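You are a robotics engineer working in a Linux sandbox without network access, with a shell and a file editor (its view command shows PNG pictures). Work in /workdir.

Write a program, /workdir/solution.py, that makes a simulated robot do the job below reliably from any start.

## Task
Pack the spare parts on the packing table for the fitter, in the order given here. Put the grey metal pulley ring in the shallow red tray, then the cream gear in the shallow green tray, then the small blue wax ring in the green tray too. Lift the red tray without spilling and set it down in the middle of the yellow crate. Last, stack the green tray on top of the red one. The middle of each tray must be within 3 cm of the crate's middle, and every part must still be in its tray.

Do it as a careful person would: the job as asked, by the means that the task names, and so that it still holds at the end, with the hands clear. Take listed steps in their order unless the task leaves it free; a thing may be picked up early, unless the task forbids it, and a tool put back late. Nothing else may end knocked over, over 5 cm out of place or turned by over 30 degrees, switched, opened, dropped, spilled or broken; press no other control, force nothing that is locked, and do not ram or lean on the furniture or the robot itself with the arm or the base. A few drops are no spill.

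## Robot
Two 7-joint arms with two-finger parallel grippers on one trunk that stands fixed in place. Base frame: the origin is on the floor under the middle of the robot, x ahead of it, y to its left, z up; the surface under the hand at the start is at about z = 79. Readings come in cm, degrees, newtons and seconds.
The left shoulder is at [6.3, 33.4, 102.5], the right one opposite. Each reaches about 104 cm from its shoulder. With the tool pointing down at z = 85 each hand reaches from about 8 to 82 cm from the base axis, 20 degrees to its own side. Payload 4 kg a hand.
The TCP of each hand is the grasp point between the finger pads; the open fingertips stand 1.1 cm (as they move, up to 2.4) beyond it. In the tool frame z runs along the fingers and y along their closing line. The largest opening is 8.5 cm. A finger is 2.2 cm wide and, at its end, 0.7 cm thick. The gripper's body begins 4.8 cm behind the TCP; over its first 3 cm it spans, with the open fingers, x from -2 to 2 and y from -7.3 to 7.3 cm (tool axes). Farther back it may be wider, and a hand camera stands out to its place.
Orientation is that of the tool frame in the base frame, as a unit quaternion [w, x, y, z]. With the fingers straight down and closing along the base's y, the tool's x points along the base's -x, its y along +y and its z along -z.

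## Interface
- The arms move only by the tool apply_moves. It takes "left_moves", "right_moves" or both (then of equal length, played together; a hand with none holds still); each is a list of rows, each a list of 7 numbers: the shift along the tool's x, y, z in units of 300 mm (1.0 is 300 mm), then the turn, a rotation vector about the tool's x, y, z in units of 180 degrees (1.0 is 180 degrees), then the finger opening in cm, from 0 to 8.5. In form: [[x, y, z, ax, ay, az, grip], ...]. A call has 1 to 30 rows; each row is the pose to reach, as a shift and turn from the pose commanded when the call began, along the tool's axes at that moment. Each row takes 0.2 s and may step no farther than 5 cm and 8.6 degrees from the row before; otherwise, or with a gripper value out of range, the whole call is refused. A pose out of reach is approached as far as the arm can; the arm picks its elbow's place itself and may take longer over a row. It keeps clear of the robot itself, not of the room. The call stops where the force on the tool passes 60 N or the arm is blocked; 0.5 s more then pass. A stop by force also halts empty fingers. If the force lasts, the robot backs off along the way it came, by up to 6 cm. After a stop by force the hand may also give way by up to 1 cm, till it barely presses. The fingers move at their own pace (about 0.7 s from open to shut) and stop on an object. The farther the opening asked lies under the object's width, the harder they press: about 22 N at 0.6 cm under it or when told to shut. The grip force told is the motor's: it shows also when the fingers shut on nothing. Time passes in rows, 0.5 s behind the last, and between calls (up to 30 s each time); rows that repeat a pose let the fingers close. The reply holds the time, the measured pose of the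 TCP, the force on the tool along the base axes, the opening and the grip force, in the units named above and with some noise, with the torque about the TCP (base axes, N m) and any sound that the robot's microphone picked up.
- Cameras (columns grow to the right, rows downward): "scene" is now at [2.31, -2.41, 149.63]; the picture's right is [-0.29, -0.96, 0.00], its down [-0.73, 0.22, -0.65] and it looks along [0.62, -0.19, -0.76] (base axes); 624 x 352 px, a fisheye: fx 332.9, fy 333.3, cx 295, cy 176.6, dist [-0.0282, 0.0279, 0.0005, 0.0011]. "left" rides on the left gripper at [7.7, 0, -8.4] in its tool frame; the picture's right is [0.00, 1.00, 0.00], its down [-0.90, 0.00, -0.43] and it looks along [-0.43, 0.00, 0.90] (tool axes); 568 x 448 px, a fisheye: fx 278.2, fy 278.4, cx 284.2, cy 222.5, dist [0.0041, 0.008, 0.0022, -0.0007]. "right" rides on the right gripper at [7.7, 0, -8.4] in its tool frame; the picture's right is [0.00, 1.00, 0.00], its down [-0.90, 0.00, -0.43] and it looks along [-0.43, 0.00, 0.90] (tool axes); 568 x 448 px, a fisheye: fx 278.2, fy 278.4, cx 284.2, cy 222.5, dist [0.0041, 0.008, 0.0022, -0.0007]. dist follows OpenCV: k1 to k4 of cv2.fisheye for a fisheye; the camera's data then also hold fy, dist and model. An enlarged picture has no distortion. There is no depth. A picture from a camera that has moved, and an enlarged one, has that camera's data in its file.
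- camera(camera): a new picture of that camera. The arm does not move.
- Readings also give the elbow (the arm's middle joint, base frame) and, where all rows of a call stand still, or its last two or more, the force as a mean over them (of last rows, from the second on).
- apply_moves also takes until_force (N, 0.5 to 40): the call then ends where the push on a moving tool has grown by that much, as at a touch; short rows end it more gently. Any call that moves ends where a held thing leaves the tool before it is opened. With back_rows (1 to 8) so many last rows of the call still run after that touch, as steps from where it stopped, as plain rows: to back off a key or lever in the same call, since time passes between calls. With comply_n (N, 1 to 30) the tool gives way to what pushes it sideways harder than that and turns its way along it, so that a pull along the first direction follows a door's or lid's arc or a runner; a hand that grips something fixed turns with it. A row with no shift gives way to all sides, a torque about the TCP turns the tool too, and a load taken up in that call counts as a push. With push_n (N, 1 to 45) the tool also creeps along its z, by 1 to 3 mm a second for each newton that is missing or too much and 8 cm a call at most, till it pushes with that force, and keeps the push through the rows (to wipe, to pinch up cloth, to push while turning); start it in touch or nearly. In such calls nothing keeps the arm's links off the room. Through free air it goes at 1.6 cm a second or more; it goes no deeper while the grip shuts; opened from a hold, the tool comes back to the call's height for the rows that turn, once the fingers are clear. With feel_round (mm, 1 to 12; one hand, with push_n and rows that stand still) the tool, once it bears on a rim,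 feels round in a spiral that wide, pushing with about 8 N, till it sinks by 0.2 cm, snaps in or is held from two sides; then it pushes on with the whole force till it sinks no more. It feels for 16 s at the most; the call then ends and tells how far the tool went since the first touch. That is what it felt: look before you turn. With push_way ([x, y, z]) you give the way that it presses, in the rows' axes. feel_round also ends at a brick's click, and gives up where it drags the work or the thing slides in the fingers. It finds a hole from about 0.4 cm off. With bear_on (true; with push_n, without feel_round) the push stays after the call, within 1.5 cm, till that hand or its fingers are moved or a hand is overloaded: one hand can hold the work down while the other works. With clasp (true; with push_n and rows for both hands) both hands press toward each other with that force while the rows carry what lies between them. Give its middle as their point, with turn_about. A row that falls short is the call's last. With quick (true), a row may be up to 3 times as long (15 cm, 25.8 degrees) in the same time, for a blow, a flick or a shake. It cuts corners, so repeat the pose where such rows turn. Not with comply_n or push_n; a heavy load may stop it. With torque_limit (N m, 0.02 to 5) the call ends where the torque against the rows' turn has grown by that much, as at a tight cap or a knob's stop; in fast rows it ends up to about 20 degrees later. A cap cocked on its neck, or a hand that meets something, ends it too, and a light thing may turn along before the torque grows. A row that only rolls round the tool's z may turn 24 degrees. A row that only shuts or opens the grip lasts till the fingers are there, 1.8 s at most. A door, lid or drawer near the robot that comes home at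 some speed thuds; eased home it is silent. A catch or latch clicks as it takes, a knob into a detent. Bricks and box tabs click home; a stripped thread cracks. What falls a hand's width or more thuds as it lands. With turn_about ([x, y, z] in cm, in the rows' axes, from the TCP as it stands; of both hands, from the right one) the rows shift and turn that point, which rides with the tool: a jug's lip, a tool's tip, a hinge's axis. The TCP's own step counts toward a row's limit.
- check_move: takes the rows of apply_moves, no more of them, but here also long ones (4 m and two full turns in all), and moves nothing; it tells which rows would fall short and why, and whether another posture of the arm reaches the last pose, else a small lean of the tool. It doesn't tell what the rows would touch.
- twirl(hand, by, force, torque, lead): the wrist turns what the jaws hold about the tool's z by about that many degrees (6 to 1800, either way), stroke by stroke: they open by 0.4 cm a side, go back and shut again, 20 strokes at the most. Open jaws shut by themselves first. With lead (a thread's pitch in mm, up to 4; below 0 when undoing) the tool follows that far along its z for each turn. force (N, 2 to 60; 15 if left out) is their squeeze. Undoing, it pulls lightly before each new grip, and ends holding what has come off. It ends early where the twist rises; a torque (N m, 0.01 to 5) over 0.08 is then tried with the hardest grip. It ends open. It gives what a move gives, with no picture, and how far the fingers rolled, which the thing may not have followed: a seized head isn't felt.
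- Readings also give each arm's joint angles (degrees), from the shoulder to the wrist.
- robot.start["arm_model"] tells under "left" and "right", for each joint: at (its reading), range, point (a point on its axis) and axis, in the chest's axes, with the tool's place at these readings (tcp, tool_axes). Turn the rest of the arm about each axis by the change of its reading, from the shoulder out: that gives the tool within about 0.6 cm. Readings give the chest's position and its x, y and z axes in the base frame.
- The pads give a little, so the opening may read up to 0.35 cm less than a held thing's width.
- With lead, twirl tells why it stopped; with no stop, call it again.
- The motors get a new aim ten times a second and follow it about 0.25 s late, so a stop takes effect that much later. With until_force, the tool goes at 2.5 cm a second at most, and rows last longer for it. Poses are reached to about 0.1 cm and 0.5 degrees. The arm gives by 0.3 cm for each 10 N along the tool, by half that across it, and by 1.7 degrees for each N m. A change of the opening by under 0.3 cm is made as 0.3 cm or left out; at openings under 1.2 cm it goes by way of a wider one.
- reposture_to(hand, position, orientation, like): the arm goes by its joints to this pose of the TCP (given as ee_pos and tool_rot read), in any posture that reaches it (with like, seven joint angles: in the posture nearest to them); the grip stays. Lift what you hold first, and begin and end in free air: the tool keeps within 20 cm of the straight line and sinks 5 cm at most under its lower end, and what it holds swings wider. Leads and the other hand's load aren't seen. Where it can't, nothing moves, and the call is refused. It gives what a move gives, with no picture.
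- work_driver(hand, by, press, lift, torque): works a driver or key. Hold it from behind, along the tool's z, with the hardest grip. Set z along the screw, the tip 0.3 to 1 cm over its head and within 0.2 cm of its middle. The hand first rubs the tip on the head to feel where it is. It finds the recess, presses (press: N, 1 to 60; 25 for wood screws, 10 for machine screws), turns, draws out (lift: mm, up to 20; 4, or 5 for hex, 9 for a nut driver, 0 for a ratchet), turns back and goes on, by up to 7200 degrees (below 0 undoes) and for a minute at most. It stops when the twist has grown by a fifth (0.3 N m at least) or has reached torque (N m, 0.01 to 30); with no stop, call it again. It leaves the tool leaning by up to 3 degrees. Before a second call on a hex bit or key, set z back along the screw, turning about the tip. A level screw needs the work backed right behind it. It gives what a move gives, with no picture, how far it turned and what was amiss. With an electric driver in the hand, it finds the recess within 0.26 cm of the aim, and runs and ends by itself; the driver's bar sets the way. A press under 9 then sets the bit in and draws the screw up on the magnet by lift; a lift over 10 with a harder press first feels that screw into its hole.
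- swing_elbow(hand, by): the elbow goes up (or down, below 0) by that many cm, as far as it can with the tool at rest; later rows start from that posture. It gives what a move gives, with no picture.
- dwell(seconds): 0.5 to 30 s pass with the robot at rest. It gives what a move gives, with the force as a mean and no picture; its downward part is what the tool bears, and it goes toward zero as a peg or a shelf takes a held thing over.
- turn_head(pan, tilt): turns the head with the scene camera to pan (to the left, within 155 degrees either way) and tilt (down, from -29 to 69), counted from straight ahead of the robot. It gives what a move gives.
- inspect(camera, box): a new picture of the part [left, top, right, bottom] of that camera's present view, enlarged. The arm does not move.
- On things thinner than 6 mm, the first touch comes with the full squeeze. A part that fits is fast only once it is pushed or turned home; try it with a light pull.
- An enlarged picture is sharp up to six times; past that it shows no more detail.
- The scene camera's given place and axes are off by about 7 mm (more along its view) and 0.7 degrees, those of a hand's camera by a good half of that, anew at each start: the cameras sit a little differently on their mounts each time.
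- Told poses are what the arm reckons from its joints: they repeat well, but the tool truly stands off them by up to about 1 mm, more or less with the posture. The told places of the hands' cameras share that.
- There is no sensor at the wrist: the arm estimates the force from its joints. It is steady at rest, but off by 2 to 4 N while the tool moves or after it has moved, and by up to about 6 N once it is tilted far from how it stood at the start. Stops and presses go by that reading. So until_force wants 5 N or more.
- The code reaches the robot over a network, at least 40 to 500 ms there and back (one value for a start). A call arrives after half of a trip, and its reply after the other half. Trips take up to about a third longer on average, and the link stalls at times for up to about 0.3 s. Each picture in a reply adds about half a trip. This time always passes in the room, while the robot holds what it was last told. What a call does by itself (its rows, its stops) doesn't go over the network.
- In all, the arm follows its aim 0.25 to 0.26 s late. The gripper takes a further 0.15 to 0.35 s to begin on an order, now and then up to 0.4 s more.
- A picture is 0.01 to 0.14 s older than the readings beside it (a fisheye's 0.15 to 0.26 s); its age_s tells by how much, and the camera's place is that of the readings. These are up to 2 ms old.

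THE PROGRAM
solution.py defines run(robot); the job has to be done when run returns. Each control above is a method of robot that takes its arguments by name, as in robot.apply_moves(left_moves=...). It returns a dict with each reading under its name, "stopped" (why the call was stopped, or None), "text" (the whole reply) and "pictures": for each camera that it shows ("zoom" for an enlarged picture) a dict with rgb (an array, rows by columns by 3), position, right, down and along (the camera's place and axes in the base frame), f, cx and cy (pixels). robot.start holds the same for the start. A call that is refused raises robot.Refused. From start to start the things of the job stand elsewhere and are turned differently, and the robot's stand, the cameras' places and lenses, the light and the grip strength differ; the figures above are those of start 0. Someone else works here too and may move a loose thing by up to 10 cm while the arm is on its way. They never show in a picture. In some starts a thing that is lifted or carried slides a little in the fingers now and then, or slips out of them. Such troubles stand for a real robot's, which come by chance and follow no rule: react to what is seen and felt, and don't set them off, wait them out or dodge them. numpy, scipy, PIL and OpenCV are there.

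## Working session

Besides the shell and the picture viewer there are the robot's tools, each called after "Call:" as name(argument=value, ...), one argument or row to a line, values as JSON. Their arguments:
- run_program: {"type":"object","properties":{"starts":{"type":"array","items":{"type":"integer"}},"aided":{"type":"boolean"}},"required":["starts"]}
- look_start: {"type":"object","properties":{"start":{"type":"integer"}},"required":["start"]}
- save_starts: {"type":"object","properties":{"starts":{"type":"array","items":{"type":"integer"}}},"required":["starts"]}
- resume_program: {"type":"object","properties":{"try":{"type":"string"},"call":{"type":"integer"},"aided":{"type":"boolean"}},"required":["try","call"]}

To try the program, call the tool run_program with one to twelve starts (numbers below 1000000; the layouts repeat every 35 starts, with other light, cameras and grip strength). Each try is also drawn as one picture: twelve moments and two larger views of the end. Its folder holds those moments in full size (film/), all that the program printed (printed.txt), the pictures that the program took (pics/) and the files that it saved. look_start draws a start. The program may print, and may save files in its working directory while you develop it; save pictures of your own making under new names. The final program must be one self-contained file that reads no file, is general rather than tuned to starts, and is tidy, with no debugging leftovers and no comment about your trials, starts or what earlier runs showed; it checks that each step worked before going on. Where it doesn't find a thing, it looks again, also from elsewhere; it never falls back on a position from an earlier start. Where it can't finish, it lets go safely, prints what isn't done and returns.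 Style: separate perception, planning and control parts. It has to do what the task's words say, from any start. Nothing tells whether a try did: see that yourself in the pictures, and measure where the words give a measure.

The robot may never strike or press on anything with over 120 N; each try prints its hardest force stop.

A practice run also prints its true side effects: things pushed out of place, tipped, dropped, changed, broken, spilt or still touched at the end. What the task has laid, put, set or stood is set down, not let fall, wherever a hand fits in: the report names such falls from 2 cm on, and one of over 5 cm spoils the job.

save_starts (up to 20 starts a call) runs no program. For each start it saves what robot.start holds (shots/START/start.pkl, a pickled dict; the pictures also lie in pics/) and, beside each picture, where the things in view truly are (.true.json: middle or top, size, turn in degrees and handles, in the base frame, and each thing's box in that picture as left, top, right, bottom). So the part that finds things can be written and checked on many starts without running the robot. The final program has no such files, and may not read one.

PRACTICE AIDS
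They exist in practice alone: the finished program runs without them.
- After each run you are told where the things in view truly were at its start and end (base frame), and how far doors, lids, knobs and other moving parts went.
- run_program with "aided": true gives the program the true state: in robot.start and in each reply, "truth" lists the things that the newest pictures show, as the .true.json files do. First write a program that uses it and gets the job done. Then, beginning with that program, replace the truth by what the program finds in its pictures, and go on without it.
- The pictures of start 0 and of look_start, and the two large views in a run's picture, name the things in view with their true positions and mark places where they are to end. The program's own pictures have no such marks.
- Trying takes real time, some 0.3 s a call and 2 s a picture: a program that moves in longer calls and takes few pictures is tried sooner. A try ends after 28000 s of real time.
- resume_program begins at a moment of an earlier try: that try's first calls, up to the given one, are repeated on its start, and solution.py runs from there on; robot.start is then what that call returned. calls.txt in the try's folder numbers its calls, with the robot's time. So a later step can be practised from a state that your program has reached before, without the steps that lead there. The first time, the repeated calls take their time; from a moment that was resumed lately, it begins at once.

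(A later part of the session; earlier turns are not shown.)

```bash
cd /workdir; sed -n '/plan red tray/,$p' runs/023_start202/dev.txt | grep -v "sight " | cut -c1-420 | head -42
```

```text
     plan red tray: left at [61.73 64.87 82.3 ] h180 tilt0 open 3.0 room 6.0 clutter 6555 cpu 0.0
#66 t140.7 L rows 10 -> [61.81 64.92 87.38] h-180 tilt1 roll -29 (model -30) w 2.96 gf 0 F [-0.8, -0.6, 2.4]   q [-31  54  -3  53   2  73  29] 
#67 camera {'camera': 'left'}
     spot red tray by left: [61.7  54.69 79.  ] h89.9 tilt0.0 ERR [0.   0.09 0.05] yaw -0.1 truetilt 0  cpu 0.0
#68 t143.9 L rows 12 G -> [61.71 64.9  82.27] h180 tilt0 roll -29 (model -30) w 2.96 gf 0 F [-0.6, -0.3, 2.4]   q [-31  57  -2  56   2  67  29] 
#69 t145.1 L rows 1 -> [61.72 64.89 82.27] h180 tilt1 roll -29 (model -30) w 1.16 gf 22 F [-0.2, 0.0, 2.6]   q [-31  57  -3  55   2  68  29] 
#70 t146.7 L rows 5 -> [61.73 64.91 85.45] h180 tilt0 roll -29 (model -30) w 1.21 gf 21 F [0.3, -0.6, -1.4]   q [-31  55  -2  54   2  72  29] HELD [-0.04 10.21  1.83] tilt 2
#71 t148.3 L rows 5 -> [61.71 64.92 88.5 ] h-180 tilt1 roll -29 (model -30) w 1.21 gf 21 F [1.5, 0.2, -1.7]   q [-31  54  -3  50   2  76  29] HELD [-0.02 10.21  1.78] tilt 1
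#72 t149.7 L rows 4 -> [61.71 64.87 91.11] h180 tilt1 roll -30 (model -30) w 1.21 gf 21 F [-0.5, 0.1, -1.6]   q [-31  53  -3  48   2  80  30] HELD [-0.02 10.16  1.79] tilt 1
!! INJECTED tip
#73 t151.4 L rows 1 -> [61.72 64.79 91.12] h180 tilt1 roll -30 (model -30) w 1.80 gf 0 F [-0.3, 0.2, 2.1]   q [-31  53  -3  48   2  80  30] HELD [ 0.02  9.01 10.49] tilt 0
#74 t152.6 L rows 1 -> [61.71 64.79 91.11] h180 tilt1 roll -30 (model -30) w 0.00 gf 17 F [-0.4, 0.1, 2.0]   q [-31  53  -3  48   2  80  30] HELD [ 0.03  9.01 10.48] tilt 0
#75 t153.8 L rows 3 -> [61.72 64.95 91.66] h-180 tilt1 roll -29 (model -30) w 0.00 gf 17 F [-0.2, -0.4, 1.9]   q [-31  53  -3  47   2  81  29] HELD [-0.05  9.16 11.03] tilt 0
#76 camera {'camera': 'left'}
#77 camera {'camera': 'scene'}
     in hand red tray: shift [ 0.34 -1.13  9.36] turn [0.55 0.43 2.17] tilt 0.1 ERR [0.02 0.11 0.02] yaw -0.2 truetilt 0 scores [(0.98, [14, 15, 17, 23]), (0.73, [15, 14, 8, 22])]
#78 t156.3 L rows 5 -> [61.71 64.87 94.76] h180 tilt1 roll -30 (model -30) w 0.00 gf 17 F [-0.3, 0.2, 1.5]   q [-31  52  -3  43   2  86  30] HELD [ 0.05  9.06 14.13] tilt 0
#79 t158.7 L rows 9 -> [ 60.96  64.48 105.26] h180 tilt1 roll -30 (model -30) w 0.00 gf 17 F [0.4, 0.0, 0.8]   q [-30  52  -2  24   1 105  30] HELD [ 0.86  8.58 24.62] tilt 0
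#80 t161.1 L rows 9 -> [ 63.44  47.52 105.33] h157 tilt0 roll -35 (model -37) w 0.00 gf 16 F [-0.5, -0.2, 0.6]   q [-17  42  -6  43   4  95  35] HELD [-4.73 -7.02 24.6 ] tilt 0
#81 t162.3 L rows 3 -> [ 63.15  42.83 105.16] h150 tilt1 roll -37 (model -39) w 0.00 gf 17 F [-0.5, 0.0, 0.8]   q [-13  40  -8  48   5  93  37] HELD [ -7.52 -10.62  24.43] tilt 0
#82 t163.3 L rows 2 -> [ 62.93  40.52 105.31] h147 tilt1 roll -38 (model -40) w 0.00 gf 17 F [-0.9, -0.7, 1.2]   q [-11  39  -9  49   5  93  38] HELD [ -9.15 -12.3   24.55] tilt 0
#83 t164.3 L rows 2 -> [ 62.54  38.25 105.22] h144 tilt1 roll -38 (model -41) w 0.00 gf 17 F [-1.5, 0.7, 1.1]   q [-10  38  -9  52   6  91  38] HELD [-10.89 -13.81  24.44] tilt 0
#84 t165.3 L rows 2 -> [ 62.24  36.05 105.3 ] h141 tilt0 roll -39 (model -42) w 0.00 gf 17 F [0.7, 0.8, 1.8]   q [ -8  37 -10  53   6  91  39] HELD [-12.75 -15.08  24.53] tilt 0
#85 t166.3 L rows 2 -> [ 61.59  33.78 105.29] h138 tilt1 roll -40 (model -43) w 0.00 gf 17 F [0.9, -0.2, 1.5]   q [ -6  36 -11  55   6  90  40] HELD [-14.68 -16.43  24.49] tilt 0
#86 t167.3 L rows 2 -> [ 61.06  31.73 105.21] h134 tilt1 roll -40 (model -44) w 0.00 gf 17 F [0.6, 0.2, 1.4]   q [ -4  36 -12  56   7  89  40] HELD [-16.41 -17.31  24.63] tilt 0
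#87 t168.3 L rows 2 -> [ 60.32  29.54 105.24] h131 tilt1 roll -41 (model -46) w 0.00 gf 17 F [0.1, -0.3, 1.2]   q [ -3  35 -13  58   7  89  41] HELD [-18.79 -18.44  24.39] tilt 0
#88 t169.3 L rows 2 -> [ 59.68  27.53 105.29] h128 tilt0 roll -40 (model -46) w 0.00 gf 17 F [-1.0, -1.1, 0.4]   q [ -2  34 -16  60   9  88  40] HELD [-20.84 -19.    24.62] tilt 0
#89 t170.3 L rows 2 -> [ 58.77  25.6  105.21] h125 tilt1 roll -41 (model -47) w 0.00 gf 17 F [-0.2, 0.2, 0.8]   q [ -1  33 -17  61   9  87  41] HELD [-22.91 -19.73  24.51] tilt 0
#90 t171.3 L rows 2 -> [ 57.84  23.57 105.26] h121 tilt1 roll -42 (model -48) w 0.00 gf 17 F [-0.4, -0.1, 1.0]   q [  1  32 -18  63   9  87  42] HELD [-25.27 -20.24  24.53] tilt 0
#91 t172.3 L rows 2 -> [ 56.91  21.76 105.27] h119 tilt1 roll -42 (model -49) w 0.00 gf 17 F [-0.4, 0.2, 1.9]   q [  2  32 -19  64  10  86  42] HELD [-27.41 -20.6   24.54] tilt 0
#92 t173.2 L rows 2 -> [ 55.86  19.92 105.28] h115 tilt1 roll -43 (model -50) w 0.00 gf 17 F [-0.3, 0.5, 1.1]   q [  4  31 -20  65  10  86  43] HELD [-29.75 -20.65  24.62] tilt 0
#93 t174.3 L rows 2 -> [ 54.69  18.23 105.2 ] h112 tilt0 roll -44 (model -51) w 0.00 gf 17 F [0.6, -0.1, 1.6]   q [  5  30 -21  68  10  85  44] HELD [-32.1  -20.46  24.55] tilt 0
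#94 t175.3 L rows 2 -> [ 53.5   16.44 105.27] h109 tilt0 roll -44 (model -52) w 0.00 gf 17 F [0.2, 0.6, 1.5]   q [  7  29 -22  69  10  85  44] HELD [-34.48 -20.38  24.63] tilt 0
#95 t176.2 L rows 2 -> [ 52.4   14.86 105.24] h105 tilt1 roll -45 (model -53) w 0.00 gf 17 F [0.1, 0.2, 1.2]   q [  8  29 -23  69  11  84  45] HELD [-36.83 -19.93  24.52] tilt 0
#96 t177.2 L rows 2 -> [ 51.02  13.33 105.21] h102 tilt1 roll -45 (model -54) w 0.00 gf 16 F [0.4, 0.6, 1.7]   q [ 10  28 -24  71  11  84  45] HELD [-38.89 -19.71  24.64] tilt 0
#97 t178.2 L rows 2 -> [ 49.76  11.94 105.27] h99 tilt1 roll -46 (model -55) w 0.00 gf 17 F [0.6, -0.4, 0.2]   q [ 11  27 -25  72  11  83  46] HELD [-41.16 -18.48  24.97] tilt 0
#98 t179.2 L rows 2 -> [ 48.77  10.88 105.23] h97 tilt1 roll -47 (model -56) w 0.00 gf 17 F [0.4, -0.6, 0.4]   q [ 12  27 -26  73  11  83  47] HELD [-42.85 -18.62  24.35] tilt 0
#99 t180.2 L rows 2 -> [ 48.42  10.43 105.24] h96 tilt1 roll -47 (model -56) w 0.00 gf 17 F [-0.1, -0.2, 0.5]   q [ 12  27 -26  74  12  83  47] HELD [-43.49 -17.76  24.87] tilt 0
#100 camera {'camera': 'left'}
#101 camera {'camera': 'scene'}
     in hand red tray: shift [-0. -0. -0.] turn [-11.28  52.45   0.34] tilt 53.5 ERR [-23.17 -54.08  19.49] yaw -77.8 truetilt 0 scores [(1.0, [1, 0, 0, 0]), (1.0, [0, 0, 13, 0])]
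     spot yellow crate by left: [44.31  5.8  79.  ] h3.3 tilt0.0 ERR [0.01 0.1  0.  ] yaw 0.3 truetilt 0  cpu 0.0
```

```bash
cd /workdir; sed -n '/plan red tray/,$p' runs/023_start34/dev.txt | grep -v "sight " | cut -c1-330 | head -36
```

```text
     plan red tray: left at [36.82 37.28 82.3 ] h-180 tilt0 open 3.0 room 8.1 clutter 6842 cpu 0.0
#67 t157.6 L rows 11 -> [36.83 37.26 87.29] h180 tilt0 roll -6 (model -8) w 3.00 gf 0 F [0.5, -0.1, 0.6]   q [-13  16  -5 126   2  38   6] 
#68 camera {'camera': 'left'}
     spot red tray by left: [36.66 47.35 79.  ] h90.4 tilt0.0 ERR [-0.04 -0.15  0.05] yaw 0.4 truetilt 0  cpu 0.0
#69 t161.5 L rows 11 G -> [36.76 37.21 82.22] h-180 tilt0 roll -3 (model -7) w 3.00 gf 0 F [-0.1, 0.2, 0.7]   q [-11  24  -4 129   4  28   3] 
#70 t163.1 L rows 1 -> [36.78 37.23 82.27] h-180 tilt1 roll -3 (model -7) w 1.16 gf 22 F [-0.1, 0.6, 0.4]   q [-10  23  -4 129   4  28   3] 
#71 t165.0 L rows 5 -> [36.78 37.24 85.45] h-180 tilt0 roll -5 (model -7) w 1.19 gf 22 F [0.5, -0.3, -3.3]   q [-12  19  -5 127   3  35   5] HELD [  0.01 -10.16   1.73] tilt 2
#72 t166.8 L rows 5 -> [36.82 37.2  88.49] h-180 tilt1 roll -4 (model -7) w 1.19 gf 22 F [0.7, 0.5, -2.9]   q [-11  15  -5 124   2  41   4] HELD [ -0.03 -10.19   1.77] tilt 1
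#73 t168.7 L rows 5 -> [36.74 37.19 91.69] h-180 tilt1 roll -5 (model -7) w 1.19 gf 22 F [1.0, 0.9, -3.1]   q [-12  11  -5 122   2  48   5] HELD [ -0.05 -10.2    1.87] tilt 1
#74 t170.3 L rows 4 -> [36.77 37.24 94.25] h-180 tilt1 roll -6 (model -7) w 1.19 gf 22 F [0.3, 1.1, -0.9]   q [-12   8  -5 119   1  53   6] HELD [ -0.   -10.15   1.83] tilt 1
!! INJECTED tip
#75 t171.8 L rows 1 -> [36.77 37.21 94.25] h-180 tilt1 roll -5 (model -7) w 2.01 gf 0 F [0.0, 1.4, 0.8]   q [-11   8  -5 119   2  53   5] HELD [ 0.04 -8.47 13.69] tilt 0
#76 t173.2 L rows 1 -> [36.76 37.22 94.24] h-180 tilt1 roll -5 (model -6) w 0.00 gf 18 F [0.0, 1.4, 0.7]   q [-11   8  -5 119   2  53   5] HELD [ 0.06 -8.43 13.69] tilt 0
#77 t174.7 L rows 3 -> [36.79 37.24 94.76] h180 tilt0 roll -7 (model -8) w 0.00 gf 18 F [0.5, 0.1, 0.0]   q [-12   8  -5 118   1  54   7] HELD [-0.03 -8.63 14.08] tilt 0
#78 camera {'camera': 'left'}
#79 camera {'camera': 'scene'}
     in hand red tray: shift [ 0.13  1.64 11.93] turn [-1.68  0.22 -0.93] tilt 1.6 ERR [ 0.01 -0.12  0.3 ] yaw -0.1 truetilt 0 scores [(0.97, [16, 14, 17, 22]), (0.98, [13, 15, 21, 5])]
#80 t178.7 L rows 9 -> [ 36.68  37.22 107.88] h180 tilt0 roll -8 (model -8) w 0.00 gf 17 F [-0.2, -0.5, -0.6]   q [-12   0  -4 100   0  80   8] HELD [ 0.13 -8.63 27.2 ] tilt 0
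#81 t181.3 L rows 9 -> [ 44.13  28.86 107.95] h-179 tilt1 roll 10 (model 8) w 0.00 gf 18 F [-0.2, 0.8, 0.2]   q [ -2  11 -10  89   2  81 -10] HELD [ -7.07 -16.9   27.43] tilt 0
#82 t182.6 L rows 2 -> [ 45.12  27.1  107.89] h-179 tilt1 roll 12 (model 10) w 0.00 gf 17 F [0.1, 1.0, 0.1]   q [  0  12 -11  87   3  82 -12] HELD [ -7.99 -18.69  27.39] tilt 0
#83 t183.8 L rows 2 -> [ 46.08  25.29 107.96] h-178 tilt1 roll 16 (model 13) w 0.00 gf 18 F [-0.2, 0.7, 0.0]   q [  3  14 -11  84   4  82 -16] HELD [ -8.75 -20.31  27.69] tilt 0
#84 t185.1 L rows 2 -> [ 46.8   23.34 107.93] h-178 tilt1 roll 18 (model 15) w 0.00 gf 18 F [-0.6, 0.4, 0.3]   q [  5  16 -12  82   4  83 -18] HELD [ -9.19 -22.56  27.55] tilt 0
#85 t186.4 L rows 2 -> [ 47.52  21.37 107.89] h-178 tilt1 roll 21 (model 18) w 0.00 gf 18 F [1.5, 0.7, -0.6]   q [  7  17 -12  80   5  83 -21] HELD [-10.08 -24.27  27.7 ] tilt 0
#86 t187.6 L rows 2 -> [ 48.15  19.26 107.95] h-178 tilt1 roll 25 (model 20) w 0.00 gf 18 F [0.6, -0.7, -0.3]   q [  8  19 -15  78   6  84 -25] HELD [-10.65 -26.68  27.54] tilt 0
#87 t188.9 L rows 2 -> [ 48.68  17.17 107.88] h-178 tilt1 roll 28 (model 23) w 0.00 gf 18 F [0.3, 0.3, 0.7]   q [ 11  22 -16  75   6  86 -28] HELD [-10.67 -28.59  27.87] tilt 0
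#88 t190.1 L rows 2 -> [ 49.02  14.92 107.88] h-178 tilt1 roll 31 (model 26) w 0.00 gf 18 F [1.0, 0.9, 0.6]   q [ 13  23 -16  73   7  86 -31] HELD [-11.15 -30.8   27.88] tilt 0
#89 t191.3 L rows 2 -> [ 49.32  12.69 107.97] h-177 tilt1 roll 33 (model 28) w 0.00 gf 18 F [0.0, 1.7, -0.6]   q [ 16  25 -16  70   7  87 -33] HELD [-11.05 -33.18  27.98] tilt 0
#90 t192.6 L rows 2 -> [ 49.53  10.31 107.9 ] h-177 tilt1 roll 36 (model 31) w 0.00 gf 18 F [0.3, -0.2, 0.9]   q [ 19  26 -16  67   8  88 -36] HELD [-11.21 -35.57  27.94] tilt 0
#91 t193.8 L rows 2 -> [ 49.51   7.88 107.93] h-177 tilt2 roll 38 (model 33) w 0.00 gf 18 F [-0.5, 0.5, -0.4]   q [ 22  29 -16  64   8  90 -38] HELD [-10.73 -37.78  28.43] tilt 0
#92 t195.1 L rows 2 -> [ 49.41   5.64 107.98] h-177 tilt1 roll 41 (model 36) w 0.00 gf 18 F [1.0, 0.5, -0.4]   q [ 25  30 -16  61   9  91 -41] HELD [-10.4  -40.18  28.35] tilt 0
#93 t196.3 L rows 2 -> [ 49.18   2.97 107.95] h-177 tilt1 roll 44 (model 38) w 0.00 gf 18 F [0.1, 0.5, 0.7]   q [ 28  32 -16  58   9  92 -44] HELD [-10.42 -42.81  28.28] tilt 0
#94 t197.6 L rows 2 -> [ 48.87   0.68 107.83] h-177 tilt1 roll 46 (model 41) w 0.00 gf 18 F [1.0, -0.4, -0.1]   q [ 30  34 -15  55   9  94 -46] HELD [ -9.27 -45.18  28.32] tilt 0
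#95 t198.8 L rows 2 -> [ 48.49  -1.18 107.95] h-177 tilt2 roll 48 (model 43) w 0.00 gf 17 F [-0.9, -0.6, -0.4]   q [ 33  35 -15  52  10  95 -48] HELD [ -9.07 -46.73  28.85] tilt 0
#96 t200.0 L rows 2 -> [ 48.41  -1.86 108.01] h-177 tilt1 roll 48 (model 43) w 0.00 gf 17 F [1.3, 0.4, 0.4]   q [ 33  36 -15  51  10  95 -48] HELD [ -8.72 -47.74  28.44] tilt 0
#97 camera {'camera': 'left'}
#98 camera {'camera': 'scene'}
```

```bash
cd /workdir; sed -n '/^#101 /,$p' runs/023_start202/dev.txt | grep -v "sight " | cut -c1-520 | head -40
```

```text
#101 camera {'camera': 'scene'}
     in hand red tray: shift [-0. -0. -0.] turn [-11.28  52.45   0.34] tilt 53.5 ERR [-23.17 -54.08  19.49] yaw -77.8 truetilt 0 scores [(1.0, [1, 0, 0, 0]), (1.0, [0, 0, 13, 0])]
     spot yellow crate by left: [44.31  5.8  79.  ] h3.3 tilt0.0 ERR [0.01 0.1  0.  ] yaw 0.3 truetilt 0  cpu 0.0
#102 t181.9 L rows 2 -> [ 48.82  10.65 104.76] h96 tilt2 roll -46 (model -56) w 0.00 gf 17 F [-1.2, -0.9, 0.9]   q [ 14  28 -25  73  13  84  46] HELD [-42.54 -17.3   25.75] tilt 0
#103 t183.5 L rows 5 -> [ 52.    12.6  101.44] h98 tilt21 roll -40 (model -48) w 0.00 gf 17 F [-1.0, -0.5, 0.7]   q [ 25  39 -18  61  26  97  40] HELD [-30.93 -15.13  34.56] tilt 0
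#104 t184.4 L rows 2 -> [ 52.71  12.73 101.08] h98 tilt26 roll -40 (model -47) w 0.00 gf 17 F [-0.1, -1.2, 1.4]   q [ 28  43 -17  57  29 101  40] HELD [-27.93 -14.65  36.69] tilt 0
#105 t185.4 L rows 2 -> [ 53.15  12.73 100.97] h99 tilt32 roll -40 (model -45) w 0.00 gf 18 F [-0.8, -0.6, 2.0]   q [ 31  46 -15  53  32 106  40] HELD [-24.07 -14.14  39.36] tilt 0
#106 t186.4 L rows 2 -> [ 53.54  12.58 100.91] h99 tilt37 roll -41 (model -43) w 0.00 gf 17 F [-1.1, -1.2, 1.0]   q [ 33  50 -13  48  34 111  41] HELD [-20.76 -14.14  41.25] tilt 0
#107 t187.4 L rows 2 -> [ 53.75  12.06 101.44] h99 tilt42 roll -43 (model -41) w 0.00 gf 17 F [0.0, -0.9, 1.6]   q [ 36  54 -11  41  37 117  43] HELD [-16.86 -14.07  43.75] tilt 0
#108 t189.2 L rows 2 -> [ 53.94  11.39 101.8 ] h100 tilt47 roll -59 (model -39) w 0.00 gf 17 F [0.1, -0.3, 0.8]   q [ 50  60  34  34  11 118  59] HELD [-12.7  -14.31  45.84] tilt 0
#109 t190.0 L rows 2 -> [ 53.95  11.21 101.99] h100 tilt48 roll -62 (model -39) w 0.00 gf 17 F [-0.3, -0.2, 1.1]  ['left hand out of reach, approached as far as the arm can: row 1 (row 1: joint 6 at its end (1 is at the shoulder); short by 0.4 cm and 3.0 degrees)'] q [ 52  62  44  34   4 118  62] HELD [-12.33 -14.08  46.27] tilt 0
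#110 t190.8 L rows 2 -> [ 53.95  11.09 102.18] h99 tilt48 roll -62 (model -39) w 0.00 gf 17 F [-0.8, -0.1, 0.5]  ['left hand out of reach, approached as far as the arm can: row 1 (row 1: joint 6 at its end (1 is at the shoulder); short by 0.6 cm and 4.0 degrees)'] q [ 52  62  44  34   5 118  62] HELD [-11.84 -13.69  46.72] tilt 0
#111 t191.8 L rows 2 -> [ 53.95  11.01 101.31] h99 tilt49 roll -62 (model -39) w 0.00 gf 17 F [-0.5, -0.4, 2.0]   q [ 52  63  44  34   5 117  62] HELD [-12.23 -13.62  46.32] tilt 0
#112 t192.8 L rows 2 -> [53.97 10.91 99.75] h100 tilt49 roll -60 (model -39) w 0.00 gf 17 F [-0.6, -1.3, 0.6]   q [ 52  64  44  35   5 116  60] HELD [-12.97 -14.09  45.39] tilt 0
#113 t193.8 L rows 2 -> [54.12 10.73 97.28] h100 tilt50 roll -59 (model -38) w 0.00 gf 17 F [-1.2, -0.3, 0.8]   q [ 53  66  43  36   4 115  59] HELD [-14.19 -14.1   44.19] tilt 0
#114 t194.8 L rows 2 -> [54.11 10.51 94.77] h100 tilt51 roll -57 (model -38) w 0.00 gf 18 F [-0.9, -0.5, 0.7]   q [ 53  68  42  36   4 114  57] HELD [-15.53 -14.36  43.  ] tilt 0
#115 t195.8 L rows 2 -> [54.17 10.4  93.2 ] h100 tilt52 roll -56 (model -38) w 0.00 gf 17 F [-1.1, -0.7, 1.9]   q [ 53  70  42  36   4 113  56] HELD [-16.29 -14.28  42.36] tilt 0
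#116 t196.7 L rows 2 -> [54.18 10.38 92.42] h100 tilt53 roll -56 (model -38) w 0.00 gf 17 F [-1.0, -0.9, 1.9]   q [ 52  71  42  34   4 114  56] HELD [-16.3  -14.9   41.93] tilt 0
#117 t198.4 L rows 11 G -> [55.25  8.76 92.25] h99 tilt52 roll -54 (model -38) w 0.00 gf 17 F [-1.7, -1.2, 1.4]  ['left hand out of reach, approached as far as the arm can: row 5 (row 5: joint 6 at its end (1 is at the shoulder); short by 0.5 cm and 1.0 degrees)'] q [ 50  73  35  27   8 118  54] HELD [-18.22 -13.03  43.31] tilt 0
!! The red tray: it slipped out of the fingers.
#118 t199.2 L rows 1 -> [55.24  8.75 92.27] h99 tilt52 roll -54 (model -38) w 0.00 gf 18 F [-1.6, -1.5, 1.3]   q [ 50  73  35  27   8 118  54] HELD [-18.21 -13.04  43.33] tilt 0
#119 t200.4 L rows 1 -> [55.24  8.75 92.27] h99 tilt52 roll -54 (model -38) w 2.99 gf 0 F [-1.6, -1.1, 1.3]   q [ 50  73  35  27   8 118  54] 
#120 t201.4 L rows 15 -> [55.    8.95 94.45] h99 tilt52 roll -57 (model -38) w 2.99 gf 0 F [-1.5, -1.1, -0.3]  ['left hand out of reach, approached as far as the arm can: row 2 (row 2: joint 6 at its end (1 is at the shoulder); short by 3.6 cm and 1.0 degrees)'] q [ 52  71  42  29   4 117  57] 
#121 camera {'camera': 'left'}
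     spot red tray by left: NOT SEEN  cpu 0.0
#122 t202.6 L rows 25 -> [54.7   9.11 96.58] h98 tilt51 roll -58 (model -39) w 2.99 gf 0 F [-0.5, -0.4, 0.6]  ['left hand out of reach, approached as far as the arm can: row 2 (row 2: joint 6 at its end (1 is at the shoulder); short by 3.7 cm and 1.0 degrees)'] q [ 52  69  42  30   5 117  58] 
!! The red tray: the left arm fell short of a pose.
#123 t203.6 L rows 25 -> [54.54  9.22 98.35] h98 tilt51 roll -60 (model -39) w 2.99 gf 0 F [-1.4, -0.1, 1.5]  ['left hand out of reach, approached as far as the arm can: row 2 (row 2: joint 6 at its end (1 is at the shoulder); short by 3.1 cm and 1.0 degrees)'] q [ 53  67  44  31   5 117  60] 
!! The red tray: the left arm fell short of a pose.
#124 t204.6 L rows 24 -> [54.36  9.38 99.49] h98 tilt51 roll -63 (model -39) w 2.99 gf 0 F [-1.6, 0.4, 0.5]  ['left hand out of reach, approached as far as the arm can: row 1 (row 1: joint 6 at its end (1 is at the shoulder); short by 0.7 cm and 0.0 degrees)'] q [ 54  67  52  31  -1 118  63] 
!! The red tray: the left arm fell short of a pose.
#125 t205.4 L rows 24 -> [ 54.2    9.52 100.55] h97 tilt51 roll -65 (model -39) w 2.99 gf 0 F [-1.5, 0.3, 0.7]  ['left hand out of reach, approached as far as the arm can: row 1 (row 1: joint 6 at its end (1 is at the shoulder); short by 0.5 cm and 1.0 degrees)'] q [ 56  67  56  32  -3 117  65] 
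!! The red tray: the left arm fell short of a pose.
#126 t206.2 L rows 24 -> [ 54.15   9.4  101.54] h97 tilt50 roll -65 (model -39) w 2.99 gf 0 F [-0.5, -0.1, 0.8]  ['left hand out of reach, approached as far as the arm can: row 1 (row 1: joint 6 at its end (1 is at the shoulder); short by 0.4 cm and 1.0 degrees)'] q [ 56  66  56  32  -2 117  65] 
!! The red tray: the left arm fell short of a pose.
#127 t207.0 L rows 25 -> [ 54.14   9.43 102.24] h96 tilt50 roll -66 (model -40) w 2.99 gf 0 F [-1.0, -0.2, 1.3]  ['left hand out of reach, approached as far as the arm can: row 1 (row 1: joint 6 at its end (1 is at the shoulder); short by 0.3 cm and 1.0 degrees)'] q [ 56  65  56  33  -2 117  66] 
!! The red tray: the left arm fell short of a pose.
#128 t207.9 L rows 24 -> [ 54.09   9.42 102.95] h96 tilt50 roll -66 (model -39) w 2.99 gf 0 F [-0.3, -0.3, 1.3]  ['left hand out of reach, approached as far as the arm can: row 1 (row 1: joint 6 at its end (1 is at the shoulder); short by 1.2 cm and 1.0 degrees)'] q [ 56  65  56  32  -1 118  66] 
!! The red tray: the left arm fell short of a pose.
!! Stopping (Impasse): the red tray could not be put in its place.
```

```bash
cd /workdir; sed -n '/^#98 /,$p' runs/023_start34/dev.txt | grep -v "sight " | cut -c1-460 | head -32
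```

```text
#98 camera {'camera': 'scene'}
     in hand red tray: shift [-0.11 -0.    0.03] turn [-28.67 106.67  14.73] tilt 70.7 ERR [ 27.06 -45.11  31.32] yaw -36.0 truetilt 0 scores [(1.0, [1, 0, 1, 0]), (1.0, [4, 0, 0, 0])]
     spot yellow crate by left: [53.76  2.92 79.  ] h94.7 tilt0.0 ERR [-0.04  0.02  0.  ] yaw 0.7 truetilt 0  cpu 0.0
#99 t203.0 L rows 2 -> [ 47.72  -2.09 107.42] h-177 tilt2 roll 48 (model 43) w 0.00 gf 18 F [0.4, -0.4, 1.0]   q [ 33  36 -16  52   9  95 -48] HELD [ -7.84 -47.78  28.17] tilt 0
#100 t204.3 L rows 2 -> [ 46.45  -2.31 106.22] h-179 tilt5 roll 47 (model 41) w 0.00 gf 18 F [1.4, 0.3, 0.4]   q [ 33  37 -16  53   7  95 -47] HELD [ -6.39 -47.79  27.32] tilt 0
#101 t205.5 L rows 2 -> [ 44.56  -2.67 104.59] h180 tilt9 roll 47 (model 40) w 0.00 gf 17 F [-0.3, 0.6, -1.8]   q [ 32  38 -17  55   5  96 -47] HELD [ -4.1  -47.92  26.05] tilt 0
#102 t207.2 L rows 4 -> [ 38.78  -2.96 100.71] h174 tilt21 roll 43 (model 34) w 0.00 gf 17 F [0.4, 0.4, -0.4]   q [ 31  41 -20  60   0  98 -43] HELD [  0.55 -47.87  22.36] tilt 0
#103 t208.4 L rows 2 -> [37.07 -2.74 99.72] h173 tilt25 roll 42 (model 33) w 0.00 gf 18 F [-0.2, 1.2, -0.1]   q [ 31  43 -21  61  -1  98 -42] HELD [  2.47 -47.74  21.03] tilt 0
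#104 t209.7 L rows 2 -> [35.45 -2.41 98.92] h170 tilt29 roll 41 (model 31) w 0.00 gf 18 F [1.1, 0.4, -0.9]   q [ 31  44 -22  62  -2 100 -41] HELD [  3.19 -47.36  20.35] tilt 0
#105 t210.9 L rows 2 -> [33.92 -2.17 98.17] h169 tilt34 roll 40 (model 30) w 0.00 gf 18 F [0.0, 2.0, -1.0]   q [ 31  46 -23  62  -4 102 -40] HELD [  4.69 -47.24  19.23] tilt 0
#106 t212.2 L rows 2 -> [32.49 -1.53 97.58] h167 tilt38 roll 40 (model 28) w 0.00 gf 17 F [0.8, 0.8, -1.1]   q [ 30  48 -24  63  -4 104 -40] HELD [  5.92 -46.62  18.54] tilt 0
#107 t213.4 L rows 2 -> [31.21 -1.04 97.11] h165 tilt41 roll 38 (model 27) w 0.00 gf 18 F [-0.2, 1.4, -0.1]   q [ 30  49 -25  63  -4 106 -38] HELD [  6.38 -46.21  18.08] tilt 0
#108 t214.7 L rows 2 -> [30.07 -0.41 96.87] h163 tilt46 roll 37 (model 25) w 0.00 gf 17 F [0.0, 1.3, -0.6]   q [ 30  51 -26  63  -5 108 -37] HELD [  7.22 -45.84  17.23] tilt 0
#109 t215.9 L rows 2 -> [29.09  0.19 96.59] h161 tilt50 roll 37 (model 23) w 0.00 gf 18 F [-0.3, 1.4, -2.1]   q [ 31  53 -26  63  -6 110 -37] HELD [  8.26 -45.15  17.13] tilt 0
#110 t217.2 L rows 2 -> [28.28  0.99 96.42] h159 tilt54 roll 36 (model 21) w 0.00 gf 18 F [-0.4, 1.6, -1.8]   q [ 31  55 -26  63  -6 113 -36] HELD [  9.08 -44.49  16.52] tilt 0
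#111 t218.4 L rows 2 -> [27.58  1.65 96.47] h157 tilt58 roll 35 (model 20) w 0.00 gf 17 F [0.3, 0.8, -0.1]   q [ 31  57 -27  63  -6 115 -35] HELD [  9.83 -43.89  16.34] tilt 0
#112 t219.9 L rows 2 -> [27.13  2.45 96.49] h156 tilt62 roll 44 (model 19) w 0.00 gf 18 F [-0.2, 0.9, -1.6]   q [ 26  62 -42  62   0 117 -44] HELD [ 10.99 -43.03  16.01] tilt 0
#113 t220.9 L rows 2 -> [27.12  2.44 96.5 ] h156 tilt62 roll 44 (model 18) w 0.00 gf 18 F [-0.1, 1.0, -1.7]  ['left hand out of reach, approached as far as the arm can: row 1 (row 1: joint 6 at its end (1 is at the shoulder); short by 0.8 cm and 5.0 degrees)'] q [ 26  62 -42  62   0 117 -44] HELD [ 10.93 -43.05  16.05] tilt 0
!! The red tray: a move was refused: row 1 steps farther than a row can; nothing moved.
#115 t222.3 L rows 1 -> [27.12  2.44 96.49] h156 tilt62 roll 44 (model 18) w 0.00 gf 18 F [-0.1, 0.9, -1.5]   q [ 26  62 -42  62   0 117 -44] HELD [ 10.92 -43.05  16.05] tilt 0
#116 t223.8 L rows 1 -> [27.12  2.44 96.49] h156 tilt62 roll 44 (model 18) w 3.00 gf 0 F [-0.2, 0.9, -1.6]   q [ 26  62 -42  62   0 117 -44] 
#117 t224.8 L rows 14 -> [27.14  2.44 96.77] h156 tilt62 roll 42 (model 18) w 3.00 gf 0 F [0.7, 2.2, -2.1]  ['left hand out of reach, approached as far as the arm can: row 1 (row 1: joint 6 at its end (1 is at the shoulder); short by 1.2 cm and 0.0 degrees)'] q [ 26  62 -40  62  -1 117 -42] 
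#118 camera {'camera': 'left'}
     spot red tray by left: [36.68 46.39 79.  ] h91.2 tilt0.0 ERR [-0.02  0.49  0.05] yaw 0.2 truetilt 0  cpu 0.2
     spot pulley ring by left: NOT SEEN [0.0, 0.0, 0.0, 0.0] cpu 0.1
#119 t226.9 L rows 19 -> [27.15  2.45 97.13] h156 tilt62 roll 43 (model 18) w 3.00 gf 0 F [1.0, 1.6, -1.6]  ['left hand out of reach, approached as far as the arm can: row 1 (row 1: joint 6 at its end (1 is at the shoulder); short by 0.5 cm and 0.0 degrees)'] q [ 26  61 -40  62  -1 118 -43] 
#120 camera {'camera': 'left'}
     spot pulley ring by left: NOT SEEN [0.0, 0.0, 0.0, 0.0] cpu 0.1
#121 t228.8 L rows 23 -> [27.3   2.4  97.59] h156 tilt61 roll 43 (model 19) w 3.00 gf 0 F [-0.9, 0.4, -2.1]  ['left hand out of reach, approached as far as the arm can: row 1 (row 1: joint 6 at its end (1 is at the shoulder); short by 1.0 cm and 1.0 degrees)'] q [ 26  61 -40  62  -1 118 -43] 
!! The pulley ring: the left arm fell short of a pose.
#122 t229.8 L rows 23 -> [27.31  2.41 97.99] h157 tilt61 roll 44 (model 19) w 3.00 gf 0 F [0.1, 2.1, -2.8]  ['left hand out of reach, approached as far as the arm can: row 1 (row 1: joint 6 at its end (1 is at the shoulder); short by 1.0 cm and 0.0 degrees)'] q [ 25  60 -41  62  -1 117 -44] 
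!! The pulley ring: the left arm fell short of a pose.
```

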